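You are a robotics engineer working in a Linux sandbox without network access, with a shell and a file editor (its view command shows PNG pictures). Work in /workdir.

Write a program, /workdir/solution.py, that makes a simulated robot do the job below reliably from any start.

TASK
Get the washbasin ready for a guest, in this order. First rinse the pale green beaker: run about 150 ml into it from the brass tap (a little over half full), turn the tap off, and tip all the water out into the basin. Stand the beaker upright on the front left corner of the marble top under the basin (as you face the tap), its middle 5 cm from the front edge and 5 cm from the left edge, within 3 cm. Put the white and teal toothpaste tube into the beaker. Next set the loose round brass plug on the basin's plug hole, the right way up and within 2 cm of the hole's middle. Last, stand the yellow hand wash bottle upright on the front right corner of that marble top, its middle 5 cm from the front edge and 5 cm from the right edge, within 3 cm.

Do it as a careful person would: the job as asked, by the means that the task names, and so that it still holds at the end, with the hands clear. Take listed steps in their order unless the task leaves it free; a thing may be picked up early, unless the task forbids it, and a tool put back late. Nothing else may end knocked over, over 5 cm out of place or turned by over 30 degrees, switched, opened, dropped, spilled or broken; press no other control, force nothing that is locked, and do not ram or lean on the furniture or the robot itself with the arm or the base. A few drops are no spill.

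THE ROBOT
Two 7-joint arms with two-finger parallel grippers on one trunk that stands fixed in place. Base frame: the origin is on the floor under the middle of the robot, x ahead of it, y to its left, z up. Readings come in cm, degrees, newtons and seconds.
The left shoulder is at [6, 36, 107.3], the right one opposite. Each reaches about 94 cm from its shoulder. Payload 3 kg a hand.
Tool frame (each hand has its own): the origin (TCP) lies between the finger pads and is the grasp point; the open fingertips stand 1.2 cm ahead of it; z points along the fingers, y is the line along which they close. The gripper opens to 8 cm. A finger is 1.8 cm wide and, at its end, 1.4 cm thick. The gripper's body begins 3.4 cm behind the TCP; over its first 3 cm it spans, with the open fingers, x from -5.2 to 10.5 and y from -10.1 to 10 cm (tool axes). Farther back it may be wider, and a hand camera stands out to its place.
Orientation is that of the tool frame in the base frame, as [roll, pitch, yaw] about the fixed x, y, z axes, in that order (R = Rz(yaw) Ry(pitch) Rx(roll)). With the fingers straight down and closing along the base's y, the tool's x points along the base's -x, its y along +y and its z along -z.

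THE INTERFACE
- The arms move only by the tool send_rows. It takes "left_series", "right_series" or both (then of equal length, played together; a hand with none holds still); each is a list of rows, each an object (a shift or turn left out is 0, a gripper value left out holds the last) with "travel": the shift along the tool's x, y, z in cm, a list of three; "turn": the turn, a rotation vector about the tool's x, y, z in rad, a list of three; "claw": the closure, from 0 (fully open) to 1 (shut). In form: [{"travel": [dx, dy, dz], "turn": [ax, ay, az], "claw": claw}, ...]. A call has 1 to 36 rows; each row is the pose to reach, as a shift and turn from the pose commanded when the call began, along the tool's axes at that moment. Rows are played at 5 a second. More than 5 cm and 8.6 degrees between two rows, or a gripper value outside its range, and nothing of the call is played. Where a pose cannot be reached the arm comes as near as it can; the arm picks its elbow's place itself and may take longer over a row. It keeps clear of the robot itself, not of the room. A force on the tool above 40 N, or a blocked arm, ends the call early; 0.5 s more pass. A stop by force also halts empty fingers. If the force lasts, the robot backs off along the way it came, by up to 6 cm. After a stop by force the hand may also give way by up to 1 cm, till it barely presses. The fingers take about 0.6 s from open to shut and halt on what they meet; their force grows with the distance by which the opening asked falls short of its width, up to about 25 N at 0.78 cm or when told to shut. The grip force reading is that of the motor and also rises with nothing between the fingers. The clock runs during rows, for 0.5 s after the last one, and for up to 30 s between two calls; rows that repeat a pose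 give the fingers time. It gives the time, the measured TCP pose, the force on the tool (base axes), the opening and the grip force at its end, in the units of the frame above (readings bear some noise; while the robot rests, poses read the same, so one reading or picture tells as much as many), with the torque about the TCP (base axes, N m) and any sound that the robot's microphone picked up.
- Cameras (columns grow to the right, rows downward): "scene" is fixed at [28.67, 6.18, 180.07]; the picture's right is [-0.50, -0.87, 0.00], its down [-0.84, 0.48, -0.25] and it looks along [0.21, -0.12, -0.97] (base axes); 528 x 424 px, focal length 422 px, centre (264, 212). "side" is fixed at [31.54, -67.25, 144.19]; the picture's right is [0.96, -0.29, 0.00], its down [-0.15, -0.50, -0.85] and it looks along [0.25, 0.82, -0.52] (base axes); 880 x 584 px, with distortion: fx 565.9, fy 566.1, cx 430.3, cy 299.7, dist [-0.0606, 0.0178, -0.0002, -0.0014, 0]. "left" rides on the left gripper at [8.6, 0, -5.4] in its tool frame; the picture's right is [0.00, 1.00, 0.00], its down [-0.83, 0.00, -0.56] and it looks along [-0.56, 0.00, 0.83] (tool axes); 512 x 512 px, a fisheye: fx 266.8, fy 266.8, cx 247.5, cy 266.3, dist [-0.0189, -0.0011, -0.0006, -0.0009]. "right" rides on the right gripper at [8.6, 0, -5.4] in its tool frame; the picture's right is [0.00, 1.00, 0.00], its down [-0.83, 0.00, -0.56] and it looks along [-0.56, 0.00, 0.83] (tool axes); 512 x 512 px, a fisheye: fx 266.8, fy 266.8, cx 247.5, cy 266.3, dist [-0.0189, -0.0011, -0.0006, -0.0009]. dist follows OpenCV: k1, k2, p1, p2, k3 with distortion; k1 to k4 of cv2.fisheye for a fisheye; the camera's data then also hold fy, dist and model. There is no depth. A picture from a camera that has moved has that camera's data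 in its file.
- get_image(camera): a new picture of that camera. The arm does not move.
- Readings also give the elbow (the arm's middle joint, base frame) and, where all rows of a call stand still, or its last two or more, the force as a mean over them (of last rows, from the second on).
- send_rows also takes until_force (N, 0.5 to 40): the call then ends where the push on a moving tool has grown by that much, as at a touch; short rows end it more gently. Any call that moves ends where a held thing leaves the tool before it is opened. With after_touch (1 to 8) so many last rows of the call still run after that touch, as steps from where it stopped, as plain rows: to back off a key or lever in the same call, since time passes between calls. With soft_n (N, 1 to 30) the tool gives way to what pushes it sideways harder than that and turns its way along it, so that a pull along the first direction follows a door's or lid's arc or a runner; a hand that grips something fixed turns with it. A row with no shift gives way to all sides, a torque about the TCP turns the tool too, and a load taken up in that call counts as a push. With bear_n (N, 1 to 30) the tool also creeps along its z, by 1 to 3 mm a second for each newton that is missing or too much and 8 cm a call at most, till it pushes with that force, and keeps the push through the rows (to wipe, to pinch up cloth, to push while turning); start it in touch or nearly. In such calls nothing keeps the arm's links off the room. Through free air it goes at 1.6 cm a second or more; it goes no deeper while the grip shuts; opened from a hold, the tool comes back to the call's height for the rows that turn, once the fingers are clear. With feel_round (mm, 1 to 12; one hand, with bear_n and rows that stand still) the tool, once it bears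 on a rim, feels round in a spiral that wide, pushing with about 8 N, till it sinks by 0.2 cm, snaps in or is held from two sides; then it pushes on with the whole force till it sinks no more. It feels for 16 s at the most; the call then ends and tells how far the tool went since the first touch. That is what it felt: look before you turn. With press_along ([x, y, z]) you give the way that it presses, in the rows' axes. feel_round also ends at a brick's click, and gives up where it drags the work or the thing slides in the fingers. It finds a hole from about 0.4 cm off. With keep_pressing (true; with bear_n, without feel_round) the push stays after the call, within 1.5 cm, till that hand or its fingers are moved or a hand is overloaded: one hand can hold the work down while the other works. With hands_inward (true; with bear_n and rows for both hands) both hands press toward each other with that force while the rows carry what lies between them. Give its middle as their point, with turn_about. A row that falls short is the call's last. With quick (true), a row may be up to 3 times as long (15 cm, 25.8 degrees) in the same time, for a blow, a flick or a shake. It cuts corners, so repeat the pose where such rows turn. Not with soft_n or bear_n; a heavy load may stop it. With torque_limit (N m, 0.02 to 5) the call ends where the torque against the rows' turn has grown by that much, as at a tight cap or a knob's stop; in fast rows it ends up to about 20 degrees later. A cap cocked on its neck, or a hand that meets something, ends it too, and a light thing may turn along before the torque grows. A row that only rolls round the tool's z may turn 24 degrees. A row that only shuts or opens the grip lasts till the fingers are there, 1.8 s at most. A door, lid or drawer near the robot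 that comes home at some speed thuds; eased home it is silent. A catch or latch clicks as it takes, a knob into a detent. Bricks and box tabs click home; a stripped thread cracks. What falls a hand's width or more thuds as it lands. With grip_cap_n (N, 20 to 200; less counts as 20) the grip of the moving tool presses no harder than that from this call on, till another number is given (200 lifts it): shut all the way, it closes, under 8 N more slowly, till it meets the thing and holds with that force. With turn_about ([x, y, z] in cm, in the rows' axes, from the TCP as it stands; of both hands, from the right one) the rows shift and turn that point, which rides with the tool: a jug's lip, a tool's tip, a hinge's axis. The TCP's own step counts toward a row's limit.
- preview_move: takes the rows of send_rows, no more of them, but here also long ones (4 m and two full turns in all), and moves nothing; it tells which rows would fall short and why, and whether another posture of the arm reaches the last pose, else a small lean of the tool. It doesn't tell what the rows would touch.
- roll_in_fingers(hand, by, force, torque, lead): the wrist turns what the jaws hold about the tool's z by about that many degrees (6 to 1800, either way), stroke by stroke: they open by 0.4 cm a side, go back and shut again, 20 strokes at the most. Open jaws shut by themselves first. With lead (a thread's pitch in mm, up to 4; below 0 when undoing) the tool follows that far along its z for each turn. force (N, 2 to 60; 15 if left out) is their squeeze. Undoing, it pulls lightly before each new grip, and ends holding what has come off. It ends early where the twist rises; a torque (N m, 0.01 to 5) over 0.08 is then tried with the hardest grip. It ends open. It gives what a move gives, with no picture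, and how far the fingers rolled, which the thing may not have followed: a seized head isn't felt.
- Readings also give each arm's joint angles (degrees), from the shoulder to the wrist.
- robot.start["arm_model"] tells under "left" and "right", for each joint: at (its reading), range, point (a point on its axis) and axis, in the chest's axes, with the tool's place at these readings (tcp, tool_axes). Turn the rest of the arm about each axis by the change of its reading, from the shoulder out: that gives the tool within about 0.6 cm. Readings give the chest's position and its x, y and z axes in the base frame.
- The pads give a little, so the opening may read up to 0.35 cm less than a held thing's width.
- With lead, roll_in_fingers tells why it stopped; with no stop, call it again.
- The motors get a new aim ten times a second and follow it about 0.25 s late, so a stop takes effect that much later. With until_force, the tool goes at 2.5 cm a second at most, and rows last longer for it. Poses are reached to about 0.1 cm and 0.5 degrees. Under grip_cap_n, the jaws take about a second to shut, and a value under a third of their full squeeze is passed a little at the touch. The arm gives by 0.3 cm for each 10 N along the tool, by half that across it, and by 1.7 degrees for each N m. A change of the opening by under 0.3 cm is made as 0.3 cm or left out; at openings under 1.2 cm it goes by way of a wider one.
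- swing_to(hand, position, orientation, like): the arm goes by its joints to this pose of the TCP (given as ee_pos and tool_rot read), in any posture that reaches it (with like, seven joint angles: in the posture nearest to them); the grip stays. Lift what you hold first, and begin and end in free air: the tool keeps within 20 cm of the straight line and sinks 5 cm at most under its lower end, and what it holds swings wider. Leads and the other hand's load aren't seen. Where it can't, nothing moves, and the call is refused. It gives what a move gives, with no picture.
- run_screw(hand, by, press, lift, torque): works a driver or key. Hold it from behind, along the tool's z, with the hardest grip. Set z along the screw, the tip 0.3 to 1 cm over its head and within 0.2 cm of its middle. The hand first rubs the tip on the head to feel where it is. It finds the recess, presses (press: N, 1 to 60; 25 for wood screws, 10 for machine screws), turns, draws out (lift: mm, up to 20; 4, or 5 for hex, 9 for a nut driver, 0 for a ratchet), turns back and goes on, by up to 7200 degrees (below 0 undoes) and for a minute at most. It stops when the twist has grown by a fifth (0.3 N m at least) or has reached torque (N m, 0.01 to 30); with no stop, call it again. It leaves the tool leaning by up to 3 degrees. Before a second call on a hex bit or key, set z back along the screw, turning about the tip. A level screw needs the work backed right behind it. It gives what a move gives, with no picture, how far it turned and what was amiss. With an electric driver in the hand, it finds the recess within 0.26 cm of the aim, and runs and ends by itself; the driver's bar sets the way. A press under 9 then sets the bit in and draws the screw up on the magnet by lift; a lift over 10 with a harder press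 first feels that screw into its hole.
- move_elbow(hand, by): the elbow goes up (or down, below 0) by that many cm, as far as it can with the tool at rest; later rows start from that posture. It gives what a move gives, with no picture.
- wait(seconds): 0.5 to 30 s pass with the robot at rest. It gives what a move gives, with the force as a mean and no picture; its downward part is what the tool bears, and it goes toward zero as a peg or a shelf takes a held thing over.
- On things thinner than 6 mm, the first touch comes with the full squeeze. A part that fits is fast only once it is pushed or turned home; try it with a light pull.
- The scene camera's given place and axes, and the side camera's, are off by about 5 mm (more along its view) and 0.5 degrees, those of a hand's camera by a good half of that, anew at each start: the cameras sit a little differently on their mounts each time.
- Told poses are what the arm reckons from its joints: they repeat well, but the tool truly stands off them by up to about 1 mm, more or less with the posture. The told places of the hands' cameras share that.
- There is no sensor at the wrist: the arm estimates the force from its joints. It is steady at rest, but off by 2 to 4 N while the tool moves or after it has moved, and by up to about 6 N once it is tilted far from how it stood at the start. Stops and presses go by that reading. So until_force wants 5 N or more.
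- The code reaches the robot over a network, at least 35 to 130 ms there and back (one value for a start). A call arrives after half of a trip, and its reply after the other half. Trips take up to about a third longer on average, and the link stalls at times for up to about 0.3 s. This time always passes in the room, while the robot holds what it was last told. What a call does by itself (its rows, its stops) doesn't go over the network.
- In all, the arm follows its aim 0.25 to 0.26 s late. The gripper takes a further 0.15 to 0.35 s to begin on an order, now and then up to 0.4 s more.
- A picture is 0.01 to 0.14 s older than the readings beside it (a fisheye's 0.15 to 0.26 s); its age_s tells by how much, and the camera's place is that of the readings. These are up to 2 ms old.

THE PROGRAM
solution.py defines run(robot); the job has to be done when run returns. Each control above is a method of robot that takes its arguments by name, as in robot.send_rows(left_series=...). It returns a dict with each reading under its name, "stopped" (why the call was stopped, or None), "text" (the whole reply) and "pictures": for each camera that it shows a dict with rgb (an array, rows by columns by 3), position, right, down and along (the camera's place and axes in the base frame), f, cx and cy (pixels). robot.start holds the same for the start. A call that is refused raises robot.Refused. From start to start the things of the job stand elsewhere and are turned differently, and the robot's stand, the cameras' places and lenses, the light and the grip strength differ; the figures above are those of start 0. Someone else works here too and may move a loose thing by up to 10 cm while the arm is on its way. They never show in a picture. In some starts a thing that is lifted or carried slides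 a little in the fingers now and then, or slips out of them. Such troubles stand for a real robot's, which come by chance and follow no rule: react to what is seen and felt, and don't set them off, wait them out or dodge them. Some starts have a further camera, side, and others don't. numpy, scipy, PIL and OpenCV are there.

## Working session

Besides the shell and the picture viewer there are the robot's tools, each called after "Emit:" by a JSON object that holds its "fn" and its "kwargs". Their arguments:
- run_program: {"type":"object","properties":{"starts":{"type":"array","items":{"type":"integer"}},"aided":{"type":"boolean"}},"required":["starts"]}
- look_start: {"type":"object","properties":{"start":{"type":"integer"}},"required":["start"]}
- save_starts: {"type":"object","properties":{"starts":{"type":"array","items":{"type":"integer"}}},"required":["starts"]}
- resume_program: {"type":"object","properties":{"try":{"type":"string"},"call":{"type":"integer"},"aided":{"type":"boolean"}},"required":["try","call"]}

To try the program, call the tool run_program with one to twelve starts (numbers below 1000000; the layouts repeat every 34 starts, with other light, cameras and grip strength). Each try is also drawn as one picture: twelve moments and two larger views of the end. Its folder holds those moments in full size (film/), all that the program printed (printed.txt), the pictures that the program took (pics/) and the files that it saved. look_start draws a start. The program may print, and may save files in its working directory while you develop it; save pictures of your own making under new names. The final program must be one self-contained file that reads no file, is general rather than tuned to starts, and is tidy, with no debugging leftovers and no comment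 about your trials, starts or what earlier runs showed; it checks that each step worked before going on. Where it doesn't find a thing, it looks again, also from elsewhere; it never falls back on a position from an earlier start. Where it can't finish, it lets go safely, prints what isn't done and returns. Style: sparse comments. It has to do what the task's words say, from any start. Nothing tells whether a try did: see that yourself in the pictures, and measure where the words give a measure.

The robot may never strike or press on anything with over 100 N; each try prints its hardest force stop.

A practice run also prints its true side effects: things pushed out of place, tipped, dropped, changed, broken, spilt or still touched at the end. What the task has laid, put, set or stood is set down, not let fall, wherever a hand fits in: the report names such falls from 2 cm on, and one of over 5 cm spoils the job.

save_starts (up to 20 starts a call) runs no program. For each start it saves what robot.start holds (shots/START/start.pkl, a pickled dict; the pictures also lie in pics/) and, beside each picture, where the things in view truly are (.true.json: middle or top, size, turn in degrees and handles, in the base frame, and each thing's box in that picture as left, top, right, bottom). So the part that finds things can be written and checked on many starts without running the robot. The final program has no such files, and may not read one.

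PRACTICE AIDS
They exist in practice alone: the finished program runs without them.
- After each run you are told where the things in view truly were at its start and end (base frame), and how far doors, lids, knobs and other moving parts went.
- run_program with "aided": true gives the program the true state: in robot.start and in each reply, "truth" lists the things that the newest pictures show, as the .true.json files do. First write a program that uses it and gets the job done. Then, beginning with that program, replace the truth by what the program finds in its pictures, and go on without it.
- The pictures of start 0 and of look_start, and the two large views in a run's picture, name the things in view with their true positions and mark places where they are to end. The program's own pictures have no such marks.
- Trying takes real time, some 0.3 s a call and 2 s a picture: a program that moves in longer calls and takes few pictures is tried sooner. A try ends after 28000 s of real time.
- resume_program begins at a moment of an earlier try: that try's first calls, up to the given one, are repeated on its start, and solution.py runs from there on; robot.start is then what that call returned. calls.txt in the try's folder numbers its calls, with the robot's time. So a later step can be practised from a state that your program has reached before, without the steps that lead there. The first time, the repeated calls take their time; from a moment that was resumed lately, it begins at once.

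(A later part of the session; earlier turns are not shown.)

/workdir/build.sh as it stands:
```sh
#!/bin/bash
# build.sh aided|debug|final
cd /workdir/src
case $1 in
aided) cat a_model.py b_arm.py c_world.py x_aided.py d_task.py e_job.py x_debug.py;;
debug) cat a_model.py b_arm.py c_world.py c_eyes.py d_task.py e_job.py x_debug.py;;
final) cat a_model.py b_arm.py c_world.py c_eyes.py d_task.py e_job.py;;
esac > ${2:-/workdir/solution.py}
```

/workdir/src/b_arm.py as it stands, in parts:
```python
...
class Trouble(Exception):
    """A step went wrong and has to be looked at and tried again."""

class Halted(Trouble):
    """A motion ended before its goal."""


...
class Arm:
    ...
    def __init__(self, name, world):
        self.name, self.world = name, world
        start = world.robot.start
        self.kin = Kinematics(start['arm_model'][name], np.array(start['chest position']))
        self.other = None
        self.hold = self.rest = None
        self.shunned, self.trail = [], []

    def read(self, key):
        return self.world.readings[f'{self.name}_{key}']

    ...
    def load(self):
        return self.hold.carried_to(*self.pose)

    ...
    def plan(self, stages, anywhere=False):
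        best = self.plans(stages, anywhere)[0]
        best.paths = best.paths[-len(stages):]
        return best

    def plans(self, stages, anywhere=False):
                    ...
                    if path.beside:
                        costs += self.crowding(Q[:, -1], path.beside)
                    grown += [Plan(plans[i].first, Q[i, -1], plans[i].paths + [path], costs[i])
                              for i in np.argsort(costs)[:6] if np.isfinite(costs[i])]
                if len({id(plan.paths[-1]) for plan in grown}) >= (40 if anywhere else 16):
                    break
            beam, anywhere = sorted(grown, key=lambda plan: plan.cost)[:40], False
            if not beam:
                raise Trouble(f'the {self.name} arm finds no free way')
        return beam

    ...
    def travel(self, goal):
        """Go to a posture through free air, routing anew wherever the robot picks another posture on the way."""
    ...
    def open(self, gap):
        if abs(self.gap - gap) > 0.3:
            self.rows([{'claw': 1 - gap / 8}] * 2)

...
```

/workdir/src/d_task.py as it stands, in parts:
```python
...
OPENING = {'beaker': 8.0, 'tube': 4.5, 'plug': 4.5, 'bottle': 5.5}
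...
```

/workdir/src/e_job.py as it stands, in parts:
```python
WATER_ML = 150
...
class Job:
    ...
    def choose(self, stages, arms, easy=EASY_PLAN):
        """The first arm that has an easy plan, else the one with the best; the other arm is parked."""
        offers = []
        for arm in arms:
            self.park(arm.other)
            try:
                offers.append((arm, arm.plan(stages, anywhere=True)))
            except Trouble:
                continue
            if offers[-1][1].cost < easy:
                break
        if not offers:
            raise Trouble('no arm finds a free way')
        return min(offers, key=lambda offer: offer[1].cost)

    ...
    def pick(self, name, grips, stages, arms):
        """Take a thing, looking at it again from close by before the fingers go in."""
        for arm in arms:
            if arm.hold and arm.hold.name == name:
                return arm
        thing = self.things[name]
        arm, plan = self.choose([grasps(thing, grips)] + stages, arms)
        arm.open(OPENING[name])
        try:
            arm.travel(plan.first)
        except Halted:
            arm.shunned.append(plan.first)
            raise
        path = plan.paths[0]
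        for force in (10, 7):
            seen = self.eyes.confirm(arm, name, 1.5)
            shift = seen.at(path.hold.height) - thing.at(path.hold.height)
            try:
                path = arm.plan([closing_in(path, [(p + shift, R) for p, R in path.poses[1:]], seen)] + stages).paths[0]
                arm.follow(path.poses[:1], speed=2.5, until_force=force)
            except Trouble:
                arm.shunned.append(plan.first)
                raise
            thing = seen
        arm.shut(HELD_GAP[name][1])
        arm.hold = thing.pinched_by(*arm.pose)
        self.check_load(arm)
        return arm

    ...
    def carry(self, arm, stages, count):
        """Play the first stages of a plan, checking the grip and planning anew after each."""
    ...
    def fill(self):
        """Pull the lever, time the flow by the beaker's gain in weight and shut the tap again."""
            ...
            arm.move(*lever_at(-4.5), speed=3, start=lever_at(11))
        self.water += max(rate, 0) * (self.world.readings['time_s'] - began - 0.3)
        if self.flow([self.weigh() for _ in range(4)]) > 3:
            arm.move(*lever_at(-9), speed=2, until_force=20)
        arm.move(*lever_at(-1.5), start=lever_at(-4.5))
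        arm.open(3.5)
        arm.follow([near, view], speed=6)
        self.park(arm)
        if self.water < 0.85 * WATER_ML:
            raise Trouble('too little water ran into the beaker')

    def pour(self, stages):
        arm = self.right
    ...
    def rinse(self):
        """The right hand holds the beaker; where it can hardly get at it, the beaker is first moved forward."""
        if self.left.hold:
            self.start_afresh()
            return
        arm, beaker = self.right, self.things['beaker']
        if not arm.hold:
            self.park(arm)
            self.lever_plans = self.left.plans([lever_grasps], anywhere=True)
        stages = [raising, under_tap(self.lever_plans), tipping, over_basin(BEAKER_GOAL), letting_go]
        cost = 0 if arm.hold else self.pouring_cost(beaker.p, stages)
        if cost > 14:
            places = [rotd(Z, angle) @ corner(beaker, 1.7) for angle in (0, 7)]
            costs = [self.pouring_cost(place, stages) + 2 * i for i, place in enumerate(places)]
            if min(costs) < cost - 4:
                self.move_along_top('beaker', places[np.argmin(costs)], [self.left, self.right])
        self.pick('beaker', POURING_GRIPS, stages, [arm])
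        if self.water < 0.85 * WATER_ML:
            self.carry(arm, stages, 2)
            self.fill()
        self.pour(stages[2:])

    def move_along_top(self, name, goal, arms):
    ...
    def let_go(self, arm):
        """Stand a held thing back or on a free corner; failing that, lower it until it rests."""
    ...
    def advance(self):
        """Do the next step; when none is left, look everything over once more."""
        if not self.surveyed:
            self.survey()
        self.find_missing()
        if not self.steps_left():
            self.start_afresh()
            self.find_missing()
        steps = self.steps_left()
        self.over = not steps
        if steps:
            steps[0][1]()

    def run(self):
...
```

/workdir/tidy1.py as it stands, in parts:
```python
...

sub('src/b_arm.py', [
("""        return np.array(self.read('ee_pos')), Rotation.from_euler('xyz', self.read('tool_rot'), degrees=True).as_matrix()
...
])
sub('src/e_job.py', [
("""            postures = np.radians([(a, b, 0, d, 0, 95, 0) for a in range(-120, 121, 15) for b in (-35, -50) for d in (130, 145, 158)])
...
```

```bash
cd /workdir && cat > tidy2.py <<'EOF'
def sub(path, pairs):
    s = open(path).read()
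    for a, b in pairs:
        assert s.count(a) == 1, (path, a, s.count(a))
        s = s.replace(a, b)
    open(path, 'w').write(s)
sub('src/b_arm.py', [
('''class Halted(Trouble):
''','''class NoWay(Trouble):
    """No plan goes on from an arm's posture."""


class Halted(Trouble):
'''),
("raise Trouble(f'the {self.name} arm finds no free way')","raise NoWay(f'the {self.name} arm finds no free way')"),
("self.hold = self.rest = None","self.hold = self.rest = self.approach = None"),
])
sub('src/e_job.py', [
('''        arm.open(OPENING[name])
        try:
            arm.travel(plan.first)
        except Halted:
            arm.shunned.append(plan.first)
            raise
''','''        arm.open(OPENING[name])
        arm.approach = plan.first
        try:
            arm.travel(arm.approach)
        except Halted:
            arm.shunned.append(arm.approach)
            raise
'''),
('''            except Trouble:
                arm.shunned.append(plan.first)
''','''            except Trouble:
                arm.shunned.append(arm.approach)
'''),
('''        if self.water < 0.85 * WATER_ML:
            self.carry(arm, stages, 2)
            self.fill()
''','''        self.carry(arm, stages, 2)
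        if self.water < 0.85 * WATER_ML:
            self.fill()
'''),
('''        if steps:
            steps[0][1]()
''','''        try:
            for _, action in steps[:1]:
                action()
        except NoWay:
            for arm in (self.left, self.right):
                if arm.hold:
                    arm.shunned.append(arm.approach)
                    self.let_go(arm)
            raise
'''),
])
EOF
python tidy2.py && sed -n '/def advance/,/^def run/p' src/e_job.py
```

```text
    def advance(self):
        """Do the next step; when none is left, look everything over once more."""
        if not self.surveyed:
            self.survey()
        self.find_missing()
        if not self.steps_left():
            self.start_afresh()
            self.find_missing()
        steps = self.steps_left()
        self.over = not steps
        try:
            for _, action in steps[:1]:
                action()
        except NoWay:
            for arm in (self.left, self.right):
                if arm.hold:
                    arm.shunned.append(arm.approach)
                    self.let_go(arm)
            raise

    def run(self):
        failures = 0
        for _ in range(MOST_ATTEMPTS):
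            failures = 0 if self.attempt(self.advance) else failures + 1
            if self.over or failures >= MOST_FAILURES:
                break
            if failures == 3:
                self.attempt(self.start_afresh)
        for arm in (self.left, self.right):
            if arm.hold:
                self.attempt(self.let_go, arm)
            self.attempt(self.park, arm)
        for words, _ in self.steps_left():
            print('Not done:', words)


def run(robot):
```

```bash
cd /workdir && python - <<'EOF'
s=open('/workdir/src/e_job.py').read()
a='''        try:
            for _, action in steps[:1]:
                action()
        except NoWay:
            for arm in (self.left, self.right):
                if arm.hold:
                    arm.shunned.append(arm.approach)
                    self.let_go(arm)
            raise
'''
b='''        if steps:
            self.work(steps[0][1])
'''
assert a in s
s=s.replace(a,b)
a='''    def advance(self):
'''
b='''    def work(self, step):
        """Do a step; what cannot be carried on as it is held is put back, to be taken another way."""
        try:
            step()
        except NoWay:
            for arm in (self.left, self.right):
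                if arm.hold:
                    arm.shunned.append(arm.approach)
                    self.let_go(arm)
            raise

    def advance(self):
'''
s=s.replace(a,b)
open('/workdir/src/e_job.py','w').write(s)
EOF
./build.sh debug && cat >> solution.py <<'EOF'

_done = set()
def _once(cls, name, key):
    f0 = getattr(cls, name)
    def f(self, *a, **k):
        held = next((arm.hold.name for arm in (self.left, self.right) if arm.hold), None)
        if held in key and (name, held) not in _done:
            _done.add((name, held)); raise NoWay(f'injected {name} {held}')
        return f0(self, *a, **k)
    setattr(cls, name, f)
_once(Job, 'pour', ['beaker']); _once(Job, 'set_down', ['tube', 'bottle']); _once(Job, 'carry', ['plug'])
EOF
python -c "import solution" && echo ok
```

```text
ok
```

Emit:
{"fn": "run_program", "kwargs": {"starts": [213,185,206,201], "aided": true}}

```text
start 213: the program ran to its end; ended at 680 s after 291 calls; force stops 0; side effects: none; picture: runs/031_start213/film.png
truly, at the start (base frame, cm): rinsing beaker middle [42.9, 18.4, 81.0], turned -167.0 degrees; basin middle [55.4, -0.6, 83.9], turned 0.0 degrees; vanity top middle [54.6, -1.1, 76.0], turned 0.0 degrees; toothpaste tube middle [39.0, -20.0, 84.8], turned 0.0 degrees; basin plug middle [49.0, -21.0, 78.1], turned 0.0 degrees; plug hole top [55.4, -0.6, 78.7], turned 0.0 degrees; hand wash bottle middle [69.9, -21.7, 85.0], turned -2.0 degrees; temperature knob middle [72.0, 7.3, 112.2], turned to 0.0 degrees (shut -45.0, open 45.0); tap lever middle [71.0, 7.3, 107.1], turned to 0.0 degrees (shut 0.0, open 48.0); bottle cap middle [69.9, -21.7, 93.0], turned -2.0 degrees
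truly, at the end (base frame, cm): rinsing beaker middle [39.2, 17.3, 81.0], turned -167.0 degrees; basin middle [55.4, -0.6, 83.9], turned 0.0 degrees; vanity top middle [54.6, -1.1, 76.0], turned 0.0 degrees; toothpaste tube middle [39.3, 17.4, 85.3], turned 15.0 degrees; basin plug middle [55.4, -0.6, 80.2], turned -61.0 degrees; plug hole top [55.4, -0.6, 78.7], turned 0.0 degrees; hand wash bottle middle [39.3, -19.4, 85.0], turned 88.0 degrees
truly, parts that move: temperature knob turns from -45 (shut) to 45 (open) degrees: 0 at the start, -0.4 to 0.4 on the way, 0.4 at the end; tap lever turns from 0 (shut) to 48 (open) degrees: 0 at the start, 0 to 10.1 on the way, -0 at the end; vanity drawer slides from 0 (shut) to 300 (open) mm: 0 at the start, 0 to 0 on the way, 0 at the end
right arm finds no free way | injected pour beaker | injected set_down tube | injected carry plug | injected set_down bottle

start 185: the program ran to its end; ended at 680 s after 283 calls; force stops 0; side effects: none; picture: runs/031_start185/film.png
truly, at the start (base frame, cm): rinsing beaker middle [42.5, 19.9, 81.0], turned -75.0 degrees; basin middle [60.4, 4.4, 83.9], turned 0.0 degrees; vanity top middle [59.6, 3.9, 76.0], turned 0.0 degrees; toothpaste tube middle [44.0, -15.0, 84.8], turned 0.0 degrees; basin plug middle [54.0, -16.0, 78.1], turned 0.0 degrees; plug hole top [60.4, 4.4, 78.7], turned 0.0 degrees; hand wash bottle middle [77.4, -15.8, 85.0], turned -88.0 degrees; temperature knob middle [77.0, 12.3, 112.2], turned to 0.0 degrees (shut -45.0, open 45.0); tap lever middle [76.0, 12.3, 107.1], turned to 0.0 degrees (shut 0.0, open 48.0); bottle cap middle [77.4, -15.8, 93.0], turned -88.0 degrees
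truly, at the end (base frame, cm): rinsing beaker middle [44.2, 22.2, 81.0], turned -74.0 degrees; basin middle [60.4, 4.4, 83.9], turned 0.0 degrees; vanity top middle [59.6, 3.9, 76.0], turned 0.0 degrees; toothpaste tube middle [44.1, 22.1, 85.3], turned -1.0 degrees; basin plug middle [60.4, 4.3, 80.2], turned -14.0 degrees; plug hole top [60.4, 4.4, 78.7], turned 0.0 degrees; hand wash bottle middle [44.1, -14.5, 85.0], turned -103.0 degrees
truly, parts that move: temperature knob turns from -45 (shut) to 45 (open) degrees: 0 at the start, -0.2 to 1.1 on the way, 1.1 at the end; tap lever turns from 0 (shut) to 48 (open) degrees: 0 at the start, 0 to 10 on the way, -0 at the end; vanity drawer slides from 0 (shut) to 300 (open) mm: 0 at the start, 0 to 0 on the way, 0 at the end
right arm finds no free way | injected pour beaker | injected set_down tube | injected carry plug | injected set_down bottle

start 206: the program ran to its end; ended at 711 s after 297 calls; force stops 0; side effects: none; picture: runs/031_start206/film.png
truly, at the start (base frame, cm): rinsing beaker middle [30.5, 14.3, 81.0], turned -133.0 degrees; basin middle [53.7, 10.5, 83.9], turned 45.0 degrees; vanity top middle [53.5, 9.5, 76.0], turned 45.0 degrees; toothpaste tube middle [55.9, -14.9, 84.8], turned 45.0 degrees; basin plug middle [63.6, -8.5, 78.1], turned 45.0 degrees; plug hole top [53.7, 10.5, 78.7], turned 45.0 degrees; hand wash bottle middle [76.2, 6.7, 85.0], turned -39.0 degrees; temperature knob middle [59.9, 27.7, 112.2], turned to 0.0 degrees (shut -45.0, open 45.0); tap lever middle [59.2, 27.1, 107.1], turned to 0.0 degrees (shut 0.0, open 48.0)
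truly, at the end (base frame, cm): rinsing beaker middle [29.8, 11.4, 81.0], turned -148.0 degrees; basin middle [53.7, 10.5, 83.9], turned 45.0 degrees; vanity top middle [53.5, 9.5, 76.0], turned 45.0 degrees; toothpaste tube middle [29.8, 11.4, 85.3], turned 43.0 degrees; basin plug middle [53.7, 10.5, 80.2], turned 44.0 degrees; plug hole top [53.7, 10.5, 78.7], turned 45.0 degrees; hand wash bottle middle [55.8, -14.4, 85.0], turned -39.0 degrees; temperature knob middle [59.9, 27.7, 112.2], turned to 1.0 degrees (shut -45.0, open 45.0); tap lever middle [59.1, 27.1, 107.1], turned to -0.0 degrees (shut 0.0, open 48.0)
truly, parts that move: temperature knob turns from -45 (shut) to 45 (open) degrees: 0 at the start, 0 to 1 on the way, 1 at the end; tap lever turns from 0 (shut) to 48 (open) degrees: 0 at the start, 0 to 9.6 on the way, -0 at the end; vanity drawer slides from 0 (shut) to 300 (open) mm: 0 at the start, 0 to 0 on the way, 0 at the end
right arm finds no free way | injected pour beaker | injected set_down tube | injected carry plug | injected set_down bottle

start 201: the program ran to its end; ended at 680 s after 283 calls; force stops 0; side effects: none; picture: runs/031_start201/film.png
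truly, at the start (base frame, cm): rinsing beaker middle [59.5, 23.2, 81.0], turned 0.0 degrees; basin middle [70.4, 4.4, 83.9], turned 0.0 degrees; vanity top middle [69.6, 3.9, 76.0], turned 0.0 degrees; toothpaste tube middle [54.0, -15.0, 84.8], turned 0.0 degrees; basin plug middle [51.6, -7.4, 78.1], turned 4.0 degrees; plug hole top [70.4, 4.4, 78.7], turned 0.0 degrees; hand wash bottle middle [83.3, -16.2, 85.0], turned 178.0 degrees; bottle cap middle [83.3, -16.2, 93.0], turned 178.0 degrees; temperature knob middle [87.0, 12.3, 112.2], turned to 0.0 degrees (shut -45.0, open 45.0); tap lever middle [86.0, 12.3, 107.1], turned to 0.0 degrees (shut 0.0, open 48.0)
truly, at the end (base frame, cm): rinsing beaker middle [54.1, 22.2, 81.0], turned 14.0 degrees; basin middle [70.4, 4.4, 83.9], turned 0.0 degrees; vanity top middle [69.6, 3.9, 76.0], turned 0.0 degrees; toothpaste tube middle [53.9, 22.2, 85.3], turned -1.0 degrees; basin plug middle [70.4, 4.4, 80.2], turned 4.0 degrees; plug hole top [70.4, 4.4, 78.7], turned 0.0 degrees; hand wash bottle middle [54.2, -14.6, 85.0], turned 178.0 degrees; bottle cap middle [54.2, -14.6, 93.0], turned 178.0 degrees
truly, parts that move: temperature knob turns from -45 (shut) to 45 (open) degrees: 0 at the start, -0.7 to 1.2 on the way, 1.2 at the end; tap lever turns from 0 (shut) to 48 (open) degrees: 0 at the start, 0 to 9.8 on the way, -0 at the end; vanity drawer slides from 0 (shut) to 300 (open) mm: 0 at the start, 0 to 0 on the way, 0 at the end
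right arm finds no free way | injected pour beaker | injected set_down tube | injected carry plug | injected set_down bottle
```

```bash
cd /workdir && ./build.sh final && python -c "import solution" && cp solution.py bak/final2.py && cp -r src bak/src6 && grep -c "injected\|truth\|pickle" solution.py; awk 'length>120' solution.py | wc -l; md5sum solution.py
```

```text
0
0
1e2fef4ec52cfa4dc11e681ea8b855ff  solution.py
```

Emit:
{"fn": "run_program", "kwargs": {"starts": [216,217,218,219,220,221,222,223,224,225,226,227]}}

```text
start 216: the program ran to its end; ended at 469 s after 208 calls; force stops 0; side effects: none; picture: runs/032_start216/film.png
truly, at the start (base frame, cm): rinsing beaker middle [56.1, 18.2, 81.0], turned 179.0 degrees; basin middle [65.4, -0.6, 83.9], turned 0.0 degrees; vanity top middle [64.6, -1.1, 76.0], turned 0.0 degrees; toothpaste tube middle [49.0, -20.0, 84.8], turned 0.0 degrees; basin plug middle [60.2, -22.5, 78.1], turned -1.0 degrees; plug hole top [65.4, -0.6, 78.7], turned 0.0 degrees; hand wash bottle middle [82.6, -21.8, 85.0], turned 86.0 degrees; bottle cap middle [82.6, -21.8, 93.0], turned 86.0 degrees; temperature knob middle [82.0, 7.3, 112.2], turned to 0.0 degrees (shut -45.0, open 45.0); tap lever middle [81.0, 7.3, 107.1], turned to 0.0 degrees (shut 0.0, open 48.0)
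truly, at the end (base frame, cm): rinsing beaker middle [49.3, 17.5, 81.0], turned -141.0 degrees; basin middle [65.4, -0.6, 83.9], turned 0.0 degrees; vanity top middle [64.6, -1.1, 76.0], turned 0.0 degrees; toothpaste tube middle [49.8, 17.4, 85.3], turned 1.0 degrees; basin plug middle [65.4, -0.6, 80.2], turned -1.0 degrees; plug hole top [65.4, -0.6, 78.7], turned 0.0 degrees; hand wash bottle middle [49.3, -19.4, 85.0], turned 71.0 degrees
truly, parts that move: temperature knob turns from -45 (shut) to 45 (open) degrees: 0 at the start, -0.6 to 0.3 on the way, 0.3 at the end; tap lever turns from 0 (shut) to 48 (open) degrees: 0 at the start, 0 to 9.6 on the way, -0 at the end; vanity drawer slides from 0 (shut) to 300 (open) mm: 0 at the start, 0 to 0 on the way, 0 at the end

start 217: the program ran to its end; ended at 443 s after 201 calls; force stops 0; side effects: none; picture: runs/032_start217/film.png
truly, at the start (base frame, cm): rinsing beaker middle [57.3, 19.4, 81.0], turned 87.0 degrees; basin middle [65.4, -0.6, 83.9], turned 0.0 degrees; vanity top middle [64.6, -1.1, 76.0], turned 0.0 degrees; toothpaste tube middle [49.0, -20.0, 84.8], turned 0.0 degrees; basin plug middle [59.0, -21.0, 78.1], turned 0.0 degrees; plug hole top [65.4, -0.6, 78.7], turned 0.0 degrees; hand wash bottle middle [74.6, -19.9, 85.0], turned 82.0 degrees; temperature knob middle [82.0, 7.3, 112.2], turned to 0.0 degrees (shut -45.0, open 45.0); tap lever middle [81.0, 7.3, 107.1], turned to 0.0 degrees (shut 0.0, open 48.0); bottle cap middle [74.6, -19.9, 93.0], turned 82.0 degrees
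truly, at the end (base frame, cm): rinsing beaker middle [49.3, 17.3, 81.0], turned 133.0 degrees; basin middle [65.4, -0.6, 83.9], turned 0.0 degrees; vanity top middle [64.6, -1.1, 76.0], turned 0.0 degrees; toothpaste tube middle [49.2, 17.1, 85.3], turned 1.0 degrees; basin plug middle [65.5, -0.6, 80.2], turned -29.0 degrees; plug hole top [65.4, -0.6, 78.7], turned 0.0 degrees; hand wash bottle middle [49.2, -19.7, 85.0], turned 82.0 degrees
truly, parts that move: temperature knob turns from -45 (shut) to 45 (open) degrees: 0 at the start, -0.2 to 1.1 on the way, 1.1 at the end; tap lever turns from 0 (shut) to 48 (open) degrees: 0 at the start, 0 to 9.3 on the way, -0 at the end; vanity drawer slides from 0 (shut) to 300 (open) mm: 0 at the start, 0 to 0 on the way, 0 at the end

start 218: the program ran to its end; ended at 480 s after 215 calls; force stops 0; side effects: none; picture: runs/032_start218/film.png
truly, at the start (base frame, cm): rinsing beaker middle [32.7, 16.0, 81.0], turned 45.0 degrees; basin middle [53.7, 10.5, 83.9], turned 45.0 degrees; vanity top middle [53.5, 9.5, 76.0], turned 45.0 degrees; toothpaste tube middle [55.9, -14.9, 84.8], turned 45.0 degrees; basin plug middle [60.0, -8.8, 78.1], turned 37.0 degrees; plug hole top [53.7, 10.5, 78.7], turned 45.0 degrees; hand wash bottle middle [75.7, 5.6, 85.0], turned 128.0 degrees; temperature knob middle [59.9, 27.7, 112.2], turned to 0.0 degrees (shut -45.0, open 45.0); tap lever middle [59.2, 27.1, 107.1], turned to 0.0 degrees (shut 0.0, open 48.0)
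truly, at the end (base frame, cm): rinsing beaker middle [29.7, 11.7, 81.0], turned 60.0 degrees; basin middle [53.7, 10.5, 83.9], turned 45.0 degrees; vanity top middle [53.5, 9.5, 76.0], turned 45.0 degrees; toothpaste tube middle [29.9, 11.4, 85.3], turned 45.0 degrees; basin plug middle [53.7, 10.4, 80.2], turned 38.0 degrees; plug hole top [53.7, 10.5, 78.7], turned 45.0 degrees; hand wash bottle middle [55.7, -14.2, 85.0], turned 128.0 degrees; temperature knob middle [59.9, 27.7, 112.2], turned to 0.7 degrees (shut -45.0, open 45.0); tap lever middle [59.1, 27.1, 107.1], turned to -0.0 degrees (shut 0.0, open 48.0)
truly, parts that move: temperature knob turns from -45 (shut) to 45 (open) degrees: 0 at the start, -0.1 to 0.7 on the way, 0.7 at the end; tap lever turns from 0 (shut) to 48 (open) degrees: 0 at the start, 0 to 9.9 on the way, -0 at the end; vanity drawer slides from 0 (shut) to 300 (open) mm: 0 at the start, 0 to 0 on the way, 0 at the end

start 219: the program ran to its end; ended at 554 s after 252 calls; force stops 0; side effects: none; picture: runs/032_start219/film.png
truly, at the start (base frame, cm): rinsing beaker middle [42.5, 19.9, 81.0], turned -75.0 degrees; basin middle [60.4, 4.4, 83.9], turned 0.0 degrees; vanity top middle [59.6, 3.9, 76.0], turned 0.0 degrees; toothpaste tube middle [44.0, -15.0, 84.8], turned 0.0 degrees; basin plug middle [54.0, -16.0, 78.1], turned 0.0 degrees; plug hole top [60.4, 4.4, 78.7], turned 0.0 degrees; hand wash bottle middle [77.4, -15.8, 85.0], turned -88.0 degrees; temperature knob middle [77.0, 12.3, 112.2], turned to 0.0 degrees (shut -45.0, open 45.0); tap lever middle [76.0, 12.3, 107.1], turned to 0.0 degrees (shut 0.0, open 48.0); bottle cap middle [77.4, -15.8, 93.0], turned -88.0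 degrees
truly, at the end (base frame, cm): rinsing beaker middle [44.2, 22.5, 81.0], turned -74.0 degrees; basin middle [60.4, 4.4, 83.9], turned 0.0 degrees; vanity top middle [59.6, 3.9, 76.0], turned 0.0 degrees; toothpaste tube middle [44.2, 22.4, 85.3], turned 0.0 degrees; basin plug middle [60.5, 4.4, 80.2], turned -30.0 degrees; plug hole top [60.4, 4.4, 78.7], turned 0.0 degrees; hand wash bottle middle [44.5, -14.4, 85.0], turned -88.0 degrees
truly, parts that move: temperature knob turns from -45 (shut) to 45 (open) degrees: 0 at the start, -0.1 to 1.1 on the way, 1.1 at the end; tap lever turns from 0 (shut) to 48 (open) degrees: 0 at the start, 0 to 9.9 on the way, 0 at the end; soap pump slides from 0 (shut) to 13 (open) mm: -0 at the start, -0 to -0 on the way, -0 at the end; vanity drawer slides from 0 (shut) to 300 (open) mm: 0 at the start, 0 to 0 on the way, 0 at the end

start 220: the program ran to its end; ended at 515 s after 224 calls; force stops 0; side effects: none; picture: runs/032_start220/film.png
truly, at the start (base frame, cm): rinsing beaker middle [39.8, 30.2, 81.0], turned 45.0 degrees; basin middle [60.8, 24.6, 83.9], turned 45.0 degrees; vanity top middle [60.6, 23.6, 76.0], turned 45.0 degrees; toothpaste tube middle [62.9, -0.7, 84.8], turned 45.0 degrees; basin plug middle [70.7, 5.6, 78.1], turned 45.0 degrees; plug hole top [60.8, 24.6, 78.7], turned 45.0 degrees; hand wash bottle middle [82.5, 19.9, 85.0], turned -125.0 degrees; temperature knob middle [66.9, 41.9, 112.2], turned to 0.0 degrees (shut -45.0, open 45.0); tap lever middle [66.3, 41.2, 107.1], turned to 0.0 degrees (shut 0.0, open 48.0); bottle cap middle [82.5, 19.9, 93.0], turned -125.0 degrees
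truly, at the end (base frame, cm): rinsing beaker middle [36.6, 25.8, 81.0], turned 74.0 degrees; basin middle [60.8, 24.6, 83.9], turned 45.0 degrees; vanity top middle [60.6, 23.6, 76.0], turned 45.0 degrees; toothpaste tube middle [36.7, 25.6, 85.3], turned 76.0 degrees; basin plug middle [60.8, 24.6, 80.2], turned 41.0 degrees; plug hole top [60.8, 24.6, 78.7], turned 45.0 degrees; hand wash bottle middle [62.8, -0.1, 85.0], turned -125.0 degrees; eucalyptus bunch middle [10.3, 81.0, 57.9], turned 45.0 degrees; tap lever middle [66.3, 41.2, 107.1], turned to -0.0 degrees (shut 0.0, open 48.0)
truly, parts that move: temperature knob turns from -45 (shut) to 45 (open) degrees: 0 at the start, -0.6 to 0.1 on the way, 0.1 at the end; tap lever turns from 0 (shut) to 48 (open) degrees: 0 at the start, 0 to 9.7 on the way, -0 at the end; vanity drawer slides from 0 (shut) to 300 (open) mm: 0 at the start, 0 to 0 on the way, 0 at the end

start 221: the program ran to its end; ended at 567 s after 249 calls; force stops 0; side effects: none; picture: runs/032_start221/film.png
truly, at the start (base frame, cm): rinsing beaker middle [42.2, 21.3, 81.0], turned -89.0 degrees; basin middle [60.4, 4.4, 83.9], turned 0.0 degrees; vanity top middle [59.6, 3.9, 76.0], turned 0.0 degrees; toothpaste tube middle [44.0, -15.0, 84.8], turned 0.0 degrees; basin plug middle [54.0, -16.0, 78.1], turned 0.0 degrees; plug hole top [60.4, 4.4, 78.7], turned 0.0 degrees; hand wash bottle middle [63.8, -16.3, 85.0], turned 80.0 degrees; temperature knob middle [77.0, 12.3, 112.2], turned to 0.0 degrees (shut -45.0, open 45.0); tap lever middle [76.0, 12.3, 107.1], turned to 0.0 degrees (shut 0.0, open 48.0); bottle cap middle [63.8, -16.3, 93.0], turned 80.0 degrees
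truly, at the end (base frame, cm): rinsing beaker middle [44.2, 22.3, 81.0], turned -90.0 degrees; basin middle [60.4, 4.4, 83.9], turned 0.0 degrees; vanity top middle [59.6, 3.9, 76.0], turned 0.0 degrees; toothpaste tube middle [44.1, 22.2, 85.3], turned 9.0 degrees; basin plug middle [60.4, 4.5, 80.2], turned -15.0 degrees; plug hole top [60.4, 4.4, 78.7], turned 0.0 degrees; hand wash bottle middle [44.2, -14.5, 85.0], turned 80.0 degrees
truly, parts that move: temperature knob turns from -45 (shut) to 45 (open) degrees: 0 at the start, -0.6 to 0.8 on the way, 0.8 at the end; tap lever turns from 0 (shut) to 48 (open) degrees: 0 at the start, 0 to 9.7 on the way, -0 at the end; vanity drawer slides from 0 (shut) to 300 (open) mm: 0 at the start, 0 to 0 on the way, 0 at the end
Trouble: the beaker is not where it was

start 222: the program ran to its end; ended at 460 s after 202 calls; force stops 0; side effects: none; picture: runs/032_start222/film.png
truly, at the start (base frame, cm): rinsing beaker middle [59.5, 23.2, 81.0], turned 0.0 degrees; basin middle [70.4, 4.4, 83.9], turned 0.0 degrees; vanity top middle [69.6, 3.9, 76.0], turned 0.0 degrees; toothpaste tube middle [54.0, -15.0, 84.8], turned 0.0 degrees; basin plug middle [51.6, -8.3, 78.1], turned 180.0 degrees; plug hole top [70.4, 4.4, 78.7], turned 0.0 degrees; hand wash bottle middle [79.2, -17.0, 85.0], turned -176.0 degrees; bottle cap middle [79.2, -17.0, 93.0], turned -176.0 degrees; temperature knob middle [87.0, 12.3, 112.2], turned to 0.0 degrees (shut -45.0, open 45.0)
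truly, at the end (base frame, cm): rinsing beaker middle [54.1, 22.2, 81.0], turned 16.0 degrees; basin middle [70.4, 4.4, 83.9], turned 0.0 degrees; vanity top middle [69.6, 3.9, 76.0], turned 0.0 degrees; toothpaste tube middle [54.1, 22.3, 85.3], turned 124.0 degrees; basin plug middle [70.4, 4.4, 80.2], turned -171.0 degrees; plug hole top [70.4, 4.4, 78.7], turned 0.0 degrees; hand wash bottle middle [54.5, -14.4, 85.0], turned -176.0 degrees; bottle cap middle [54.5, -14.4, 93.0], turned -176.0 degrees
truly, parts that move: temperature knob turns from -45 (shut) to 45 (open) degrees: 0 at the start, -0.8 to 0.3 on the way, 0.3 at the end; tap lever turns from 0 (shut) to 48 (open) degrees: 0 at the start, 0 to 9.4 on the way, -0 at the end; vanity drawer slides from 0 (shut) to 300 (open) mm: 0 at the start, 0 to 0 on the way, 0 at the end

start 223: the program ran to its end; ended at 455 s after 197 calls; force stops 0; side effects: none; picture: runs/032_start223/film.png
truly, at the start (base frame, cm): rinsing beaker middle [45.7, 22.5, 81.0], turned 77.0 degrees; basin middle [60.4, 4.4, 83.9], turned 0.0 degrees; vanity top middle [59.6, 3.9, 76.0], turned 0.0 degrees; toothpaste tube middle [44.0, -15.0, 84.8], turned 0.0 degrees; basin plug middle [54.0, -16.0, 78.1], turned 0.0 degrees; plug hole top [60.4, 4.4, 78.7], turned 0.0 degrees; hand wash bottle middle [66.7, -16.3, 85.0], turned -174.0 degrees; temperature knob middle [77.0, 12.3, 112.2], turned to 0.0 degrees (shut -45.0, open 45.0); tap lever middle [76.0, 12.3, 107.1], turned to 0.0 degrees (shut 0.0, open 48.0); bottle cap middle [66.7, -16.3, 93.0], turned -174.0 degrees
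truly, at the end (base frame, cm): rinsing beaker middle [44.2, 22.1, 81.0], turned 77.0 degrees; basin middle [60.4, 4.4, 83.9], turned 0.0 degrees; vanity top middle [59.6, 3.9, 76.0], turned 0.0 degrees; toothpaste tube middle [44.4, 22.1, 85.3], turned 0.0 degrees; basin plug middle [60.4, 4.4, 80.2], turned 13.0 degrees; plug hole top [60.4, 4.4, 78.7], turned 0.0 degrees; hand wash bottle middle [44.3, -14.5, 85.0], turned -159.0 degrees
truly, parts that move: temperature knob turns from -45 (shut) to 45 (open) degrees: 0 at the start, -0.6 to 0.7 on the way, 0.7 at the end; tap lever turns from 0 (shut) to 48 (open) degrees: 0 at the start, 0 to 10 on the way, 0 at the end; vanity drawer slides from 0 (shut) to 300 (open) mm: 0 at the start, 0 to 0 on the way, 0 at the end

start 224: the program ran to its end; ended at 534 s after 243 calls; force stops 0; side effects: none; picture: runs/032_start224/film.png
truly, at the start (base frame, cm): rinsing beaker middle [38.1, 17.1, 81.0], turned 19.0 degrees; basin middle [55.4, -0.6, 83.9], turned 0.0 degrees; vanity top middle [54.6, -1.1, 76.0], turned 0.0 degrees; toothpaste tube middle [39.0, -20.0, 84.8], turned 0.0 degrees; basin plug middle [46.4, -18.8, 78.1], turned -96.0 degrees; plug hole top [55.4, -0.6, 78.7], turned 0.0 degrees; hand wash bottle middle [68.6, -19.1, 85.0], turned -84.0 degrees; temperature knob middle [72.0, 7.3, 112.2], turned to 0.0 degrees (shut -45.0, open 45.0); tap lever middle [71.0, 7.3, 107.1], turned to 0.0 degrees (shut 0.0, open 48.0); bottle cap middle [68.6, -19.1, 93.0], turned -84.0 degrees
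truly, at the end (base frame, cm): rinsing beaker middle [39.2, 17.1, 81.0], turned 19.0 degrees; basin middle [55.4, -0.6, 83.9], turned 0.0 degrees; vanity top middle [54.6, -1.1, 76.0], turned 0.0 degrees; toothpaste tube middle [39.4, 17.2, 85.3], turned 18.0 degrees; basin plug middle [55.4, -0.6, 80.2], turned -93.0 degrees; plug hole top [55.4, -0.6, 78.7], turned 0.0 degrees; hand wash bottle middle [39.2, -19.5, 85.0], turned -129.0 degrees; bar of soap middle [22.5, -82.0, 79.0], turned -90.0 degrees; bottle cap middle [39.2, -19.5, 93.0], turned -129.0 degrees; soap dish middle [22.5, -82.0, 77.8], turned -90.0 degrees
truly, parts that move: temperature knob turns from -45 (shut) to 45 (open) degrees: 0 at the start, -0.3 to 0.8 on the way, 0.8 at the end; tap lever turns from 0 (shut) to 48 (open) degrees: 0 at the start, 0 to 9.7 on the way, -0 at the end; vanity drawer slides from 0 (shut) to 300 (open) mm: 0 at the start, 0 to 0 on the way, 0 at the end
Trouble: the left arm stopped: stopped in row 9 (left hand): the force on the tool changed by as much as was asked; the commanded pose now lies on the row's line, as far along as the tool got

start 225: the program ran to its end; ended at 498 s after 215 calls; force stops 0; side effects: none; picture: runs/032_start225/film.png
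truly, at the start (base frame, cm): rinsing beaker middle [49.5, 23.2, 81.0], turned 0.0 degrees; basin middle [60.4, 4.4, 83.9], turned 0.0 degrees; vanity top middle [59.6, 3.9, 76.0], turned 0.0 degrees; toothpaste tube middle [44.0, -15.0, 84.8], turned 0.0 degrees; basin plug middle [54.0, -16.0, 78.1], turned 0.0 degrees; plug hole top [60.4, 4.4, 78.7], turned 0.0 degrees; hand wash bottle middle [67.2, -14.8, 85.0], turned 91.0 degrees; temperature knob middle [77.0, 12.3, 112.2], turned to 0.0 degrees (shut -45.0, open 45.0); tap lever middle [76.0, 12.3, 107.1], turned to 0.0 degrees (shut 0.0, open 48.0); bottle cap middle [67.2, -14.8, 93.0], turned 91.0 degrees
truly, at the end (base frame, cm): rinsing beaker middle [44.2, 22.2, 81.0], turned -4.0 degrees; basin middle [60.4, 4.4, 83.9], turned 0.0 degrees; vanity top middle [59.6, 3.9, 76.0], turned 0.0 degrees; toothpaste tube middle [44.0, 22.1, 85.3], turned 0.0 degrees; basin plug middle [60.4, 4.4, 80.2], turned -30.0 degrees; plug hole top [60.4, 4.4, 78.7], turned 0.0 degrees; hand wash bottle middle [44.2, -14.5, 85.0], turned 121.0 degrees
truly, parts that move: temperature knob turns from -45 (shut) to 45 (open) degrees: 0 at the start, -0.4 to 0.7 on the way, 0.7 at the end; tap lever turns from 0 (shut) to 48 (open) degrees: 0 at the start, 0 to 9.6 on the way, 0 at the end; vanity drawer slides from 0 (shut) to 300 (open) mm: 0 at the start, 0 to 0 on the way, 0 at the end
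Trouble: the beaker is not where it was

start 226: the program ran to its end; ended at 628 s after 274 calls; force stops 0; side effects: none; picture: runs/032_start226/film.png
truly, at the start (base frame, cm): rinsing beaker middle [42.5, 23.1, 81.0], turned -24.0 degrees; basin middle [60.4, 4.4, 83.9], turned 0.0 degrees; vanity top middle [59.6, 3.9, 76.0], turned 0.0 degrees; toothpaste tube middle [44.0, -15.0, 84.8], turned 0.0 degrees; basin plug middle [54.0, -16.0, 78.1], turned 0.0 degrees; plug hole top [60.4, 4.4, 78.7], turned 0.0 degrees; hand wash bottle middle [69.9, -16.5, 85.0], turned -8.0 degrees; temperature knob middle [77.0, 12.3, 112.2], turned to 0.0 degrees (shut -45.0, open 45.0); tap lever middle [76.0, 12.3, 107.1], turned to 0.0 degrees (shut 0.0, open 48.0); bottle cap middle [69.9, -16.5, 93.0], turned -8.0 degrees
truly, at the end (base frame, cm): rinsing beaker middle [44.0, 22.2, 81.0], turned -38.0 degrees; basin middle [60.4, 4.4, 83.9], turned 0.0 degrees; vanity top middle [59.6, 3.9, 76.0], turned 0.0 degrees; toothpaste tube middle [44.0, 22.2, 85.3], turned 3.0 degrees; basin plug middle [60.4, 4.4, 80.2], turned -15.0 degrees; plug hole top [60.4, 4.4, 78.7], turned 0.0 degrees; hand wash bottle middle [44.2, -14.4, 85.0], turned -8.0 degrees
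truly, parts that move: temperature knob turns from -45 (shut) to 45 (open) degrees: 0 at the start, -0.6 to 0.7 on the way, 0.7 at the end; tap lever turns from 0 (shut) to 48 (open) degrees: 0 at the start, 0 to 9.9 on the way, 0 at the end; vanity drawer slides from 0 (shut) to 300 (open) mm: 0 at the start, 0 to 0 on the way, 0 at the end
Trouble: the beaker is not where it was
Trouble: the left arm finds no free way

start 227: the program ran to its end; ended at 447 s after 206 calls; force stops 0; side effects: none; picture: runs/032_start227/film.png
truly, at the start (base frame, cm): rinsing beaker middle [46.1, 12.4, 81.0], turned 104.0 degrees; basin middle [60.4, -5.6, 83.9], turned 0.0 degrees; vanity top middle [59.6, -6.1, 76.0], turned 0.0 degrees; toothpaste tube middle [44.0, -25.0, 84.8], turned 0.0 degrees; basin plug middle [55.0, -27.3, 78.1], turned 92.0 degrees; plug hole top [60.4, -5.6, 78.7], turned 0.0 degrees; hand wash bottle middle [77.3, -24.1, 85.0], turned -98.0 degrees; temperature knob middle [77.0, 2.3, 112.2], turned to 0.0 degrees (shut -45.0, open 45.0); tap lever middle [76.0, 2.3, 107.1], turned to 0.0 degrees (shut 0.0, open 48.0); bottle cap middle [77.3, -24.1, 93.0], turned -98.0 degrees
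truly, at the end (base frame, cm): rinsing beaker middle [44.3, 12.3, 81.0], turned 120.0 degrees; basin middle [60.4, -5.6, 83.9], turned 0.0 degrees; vanity top middle [59.6, -6.1, 76.0], turned 0.0 degrees; toothpaste tube middle [44.2, 12.1, 85.3], turned 3.0 degrees; basin plug middle [60.4, -5.6, 80.2], turned 63.0 degrees; plug hole top [60.4, -5.6, 78.7], turned 0.0 degrees; hand wash bottle middle [44.2, -24.5, 85.0], turned -23.0 degrees
truly, parts that move: temperature knob turns from -45 (shut) to 45 (open) degrees: 0 at the start, -0.6 to 0.5 on the way, 0.5 at the end; tap lever turns from 0 (shut) to 48 (open) degrees: 0 at the start, 0 to 9.9 on the way, -0 at the end; vanity drawer slides from 0 (shut) to 300 (open) mm: 0 at the start, 0 to 0 on the way, 0 at the end
```

```bash
cd /workdir && ls runs/032_start224/pics | grep png | tr '\n' ' '; echo; sed -n '60,110p' runs/032_start224/calls.txt | tr '\n' '|'; echo; ls runs/032_start226/pics | grep png | tr '\n' ' '; cat runs/032_start224/printed.txt; cat mont.py | head -20
```

```text
000_left.png 000_right.png 000_scene.png 000_side.png 008_scene.png 009_side.png 014_right.png 021_right.png 032_left.png 046_right.png 049_right.png 053_right.png 059_right.png 063_right.png 070_left.png 116_right.png 121_right.png 127_right.png 136_right.png 139_right.png 142_right.png 147_right.png 150_right.png 151_right.png 160_right.png 178_left.png 180_left.png 197_right.png 199_right.png 203_right.png 208_right.png 213_right.png 219_right.png 225_right.png 228_right.png 231_right.png 239_right.png 245_right.png 254_left.png 255_scene.png 263_left.png 264_scene.png 272_right.png 273_scene.png 
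60 160.4 s send_rows|61 161.4 s wait|62 162.5 s wait|63 163.5 s wait|64 164.6 s wait|65 165.6 s wait|66 166.7 s wait|67 167.7 s wait|68 168.7 s wait|69 169.8 s wait|70 172.8 s send_rows|71 173.8 s wait|72 174.8 s wait|73 175.9 s wait|74 176.9 s wait|75 178.1 s send_rows|76 179.8 s send_rows|77 182.2 s send_rows|78 184.1 s send_rows|79 185.7 s swing_to|80 187.3 s swing_to|81 188.8 s swing_to|82 190.3 s swing_to|83 196.3 s send_rows|84 198.9 s send_rows|85 202.4 s send_rows|86 205.6 s send_rows|87 208.6 s send_rows|88 211.9 s send_rows|89 215.4 s wait|90 217.4 s send_rows|91 219.3 s send_rows|92 221.3 s send_rows|93 223.4 s send_rows|94 225.6 s send_rows|95 225.9 s get_image|96 229.3 s send_rows|97 233.5 s send_rows|98 237.4 s send_rows|99 237.8 s get_image|100 239.4 s send_rows|101 242.1 s send_rows|102 243.4 s send_rows|103 246.0 s send_rows|104 247.5 s send_rows|105 247.9 s get_image|106 252.2 s send_rows|107 253.7 s swing_to|108 255.2 s swing_to|109 256.8 s swing_to|110 258.3 s swing_to|
000_left.png 000_right.png 000_scene.png 000_side.png 008_scene.png 009_side.png 014_right.png 019_right.png 030_left.png 044_right.png 047_right.png 061_left.png 062_scene.png 073_left.png 076_left.png 079_left.png 083_left.png 085_left.png 091_left.png 102_left.png 104_left.png 108_left.png 111_left.png 117_left.png 128_right.png 131_right.png 135_right.png 139_right.png 143_right.png 151_left.png 194_right.png 198_right.png 206_right.png 212_right.png 215_right.png 218_right.png 222_right.png 226_right.png 227_right.png 235_right.png 243_right.png 245_right.png 249_right.png 254_right.png 258_right.png 265_right.png 271_right.png 273_right.png 277_right.png 284_right.png 289_right.png 299_left.png 300_scene.png 308_left.png 309_scene.png Trouble: the left arm stopped: stopped in row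 9 (left hand): the force on the tool changed by as much as was asked; the commanded pose now lies on the row's line, as far along as the tool got
import sys,cv2,numpy as np
def mont(files,cols,out,scale=1.0,labels=None):
    ims=[cv2.imread(f) if isinstance(f,str) else f for f in files]
    ims=[cv2.resize(i,None,fx=scale,fy=scale,interpolation=cv2.INTER_AREA if scale<1 else cv2.INTER_CUBIC) for i in ims]
    h=max(i.shape[0] for i in ims); w=max(i.shape[1] for i in ims)
    rows=(len(ims)+cols-1)//cols
    M=np.zeros((rows*h,cols*w,3),np.uint8)
    for k,i in enumerate(ims):
        r,c=divmod(k,cols); M[r*h:r*h+i.shape[0],c*w:c*w+i.shape[1]]=i
        if labels: cv2.putText(M,str(labels[k]),(c*w+4,r*h+16),0,0.55,(0,255,255),2)
    cv2.imwrite(out,M)
if __name__=='__main__':
    out=sys.argv[1]; cols=int(sys.argv[2]); sc=float(sys.argv[3]); fs=sys.argv[4:]
    mont(fs,cols,out,sc,[f.split('/')[-1][:-4] for f in fs])
```

View /workdir/runs/032_start224/film.png

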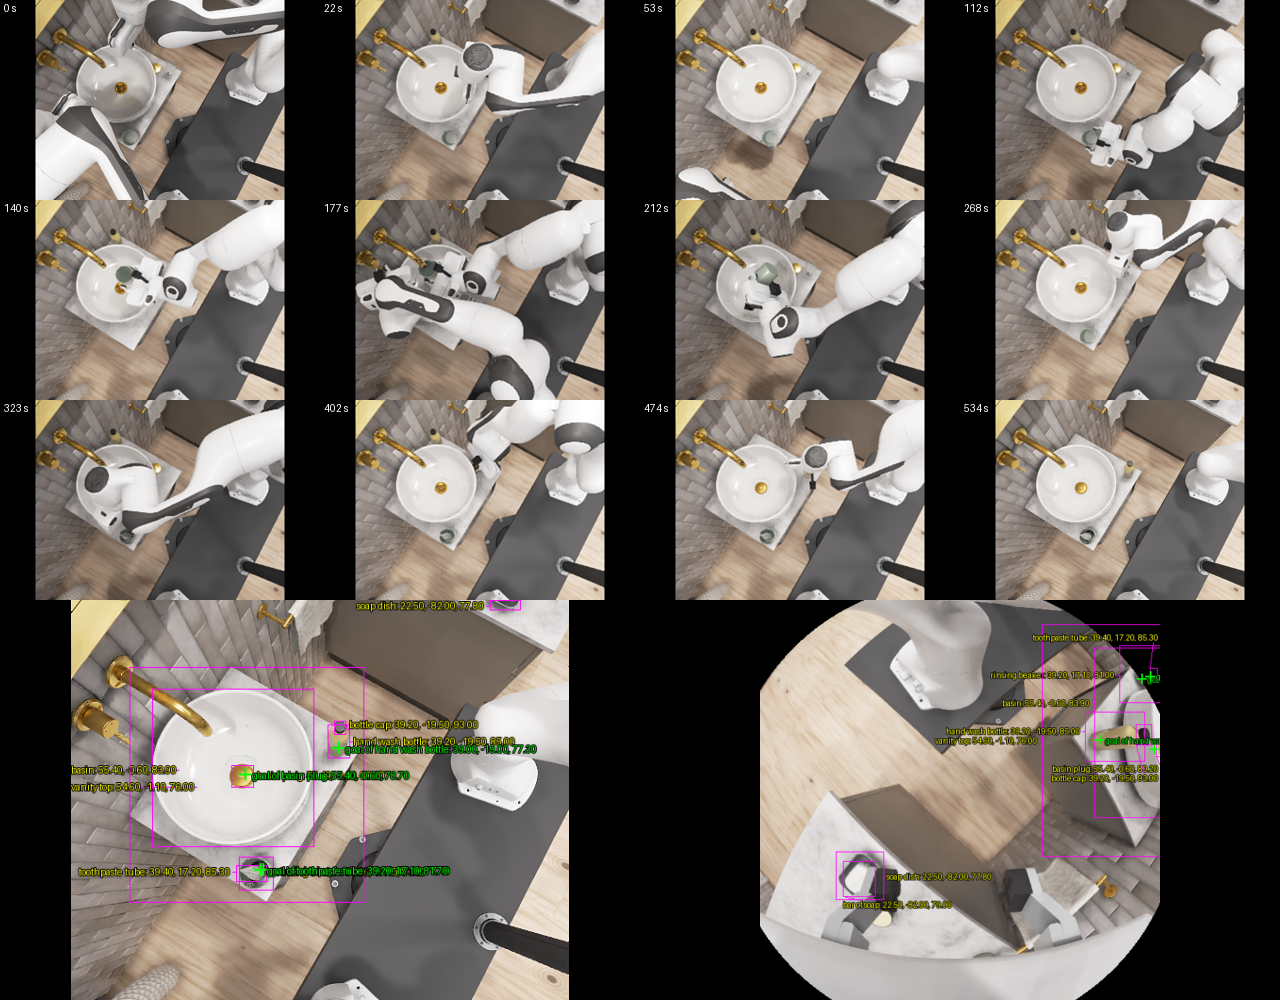

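```bash
cd /workdir && python mont.py v/a.png 3 0.8 runs/032_start224/pics/178_left.png runs/032_start224/pics/180_left.png runs/032_start224/pics/197_right.png && grep -n "get_image" runs/032_start224/calls.txt | sed -n 18,26p | tr '\n' '|'; sed -n 148,160p runs/032_start224/calls.txt | tr '\n' '|'; python -c "
import json
for f in ('178_left','180_left'): print(json.load(open('/workdir/runs/032_start224/pics/%s.json'%f)))" | cut -c1-400
```

```text
122:122 286.2 s get_image|125:125 297.2 s get_image|126:126 298.2 s get_image|134:134 317.9 s get_image|150:150 348.2 s get_image|152:152 354.6 s get_image|167:167 386.9 s get_image|169:169 393.7 s get_image|172:172 402.1 s get_image|148 345.5 s swing_to|149 347.9 s swing_to|150 348.2 s get_image|151 354.2 s send_rows|152 354.6 s get_image|153 360.1 s send_rows|154 364.7 s send_rows|155 366.4 s swing_to|156 367.7 s swing_to|157 369.7 s swing_to|158 371.1 s swing_to|159 372.4 s swing_to|160 374.6 s swing_to|{'position': [34.27, -27.27, 89.48], 'right': [-0.5632, 0.8263, 0.0005], 'down': [0.4028, 0.2739, 0.8733], 'along': [0.7215, 0.4921, -0.4871], 'f': 266.8, 'cx': 247.5, 'cy': 266.3, 'fy': 266.8, 'dist': [-0.0189, -0.0011, -0.0006, -0.0009], 'model': 'fisheye', 'age_s': 0.207}
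{'position': [36.44, -25.42, 84.04], 'right': [-0.5633, 0.8263, 0.0004], 'down': [0.3962, 0.2697, 0.8777], 'along': [0.7251, 0.4945, -0.4792], 'f': 266.8, 'cx': 247.5, 'cy': 266.3, 'fy': 266.8, 'dist': [-0.0189, -0.0011, -0.0006, -0.0009], 'model': 'fisheye', 'age_s': 0.218}
```

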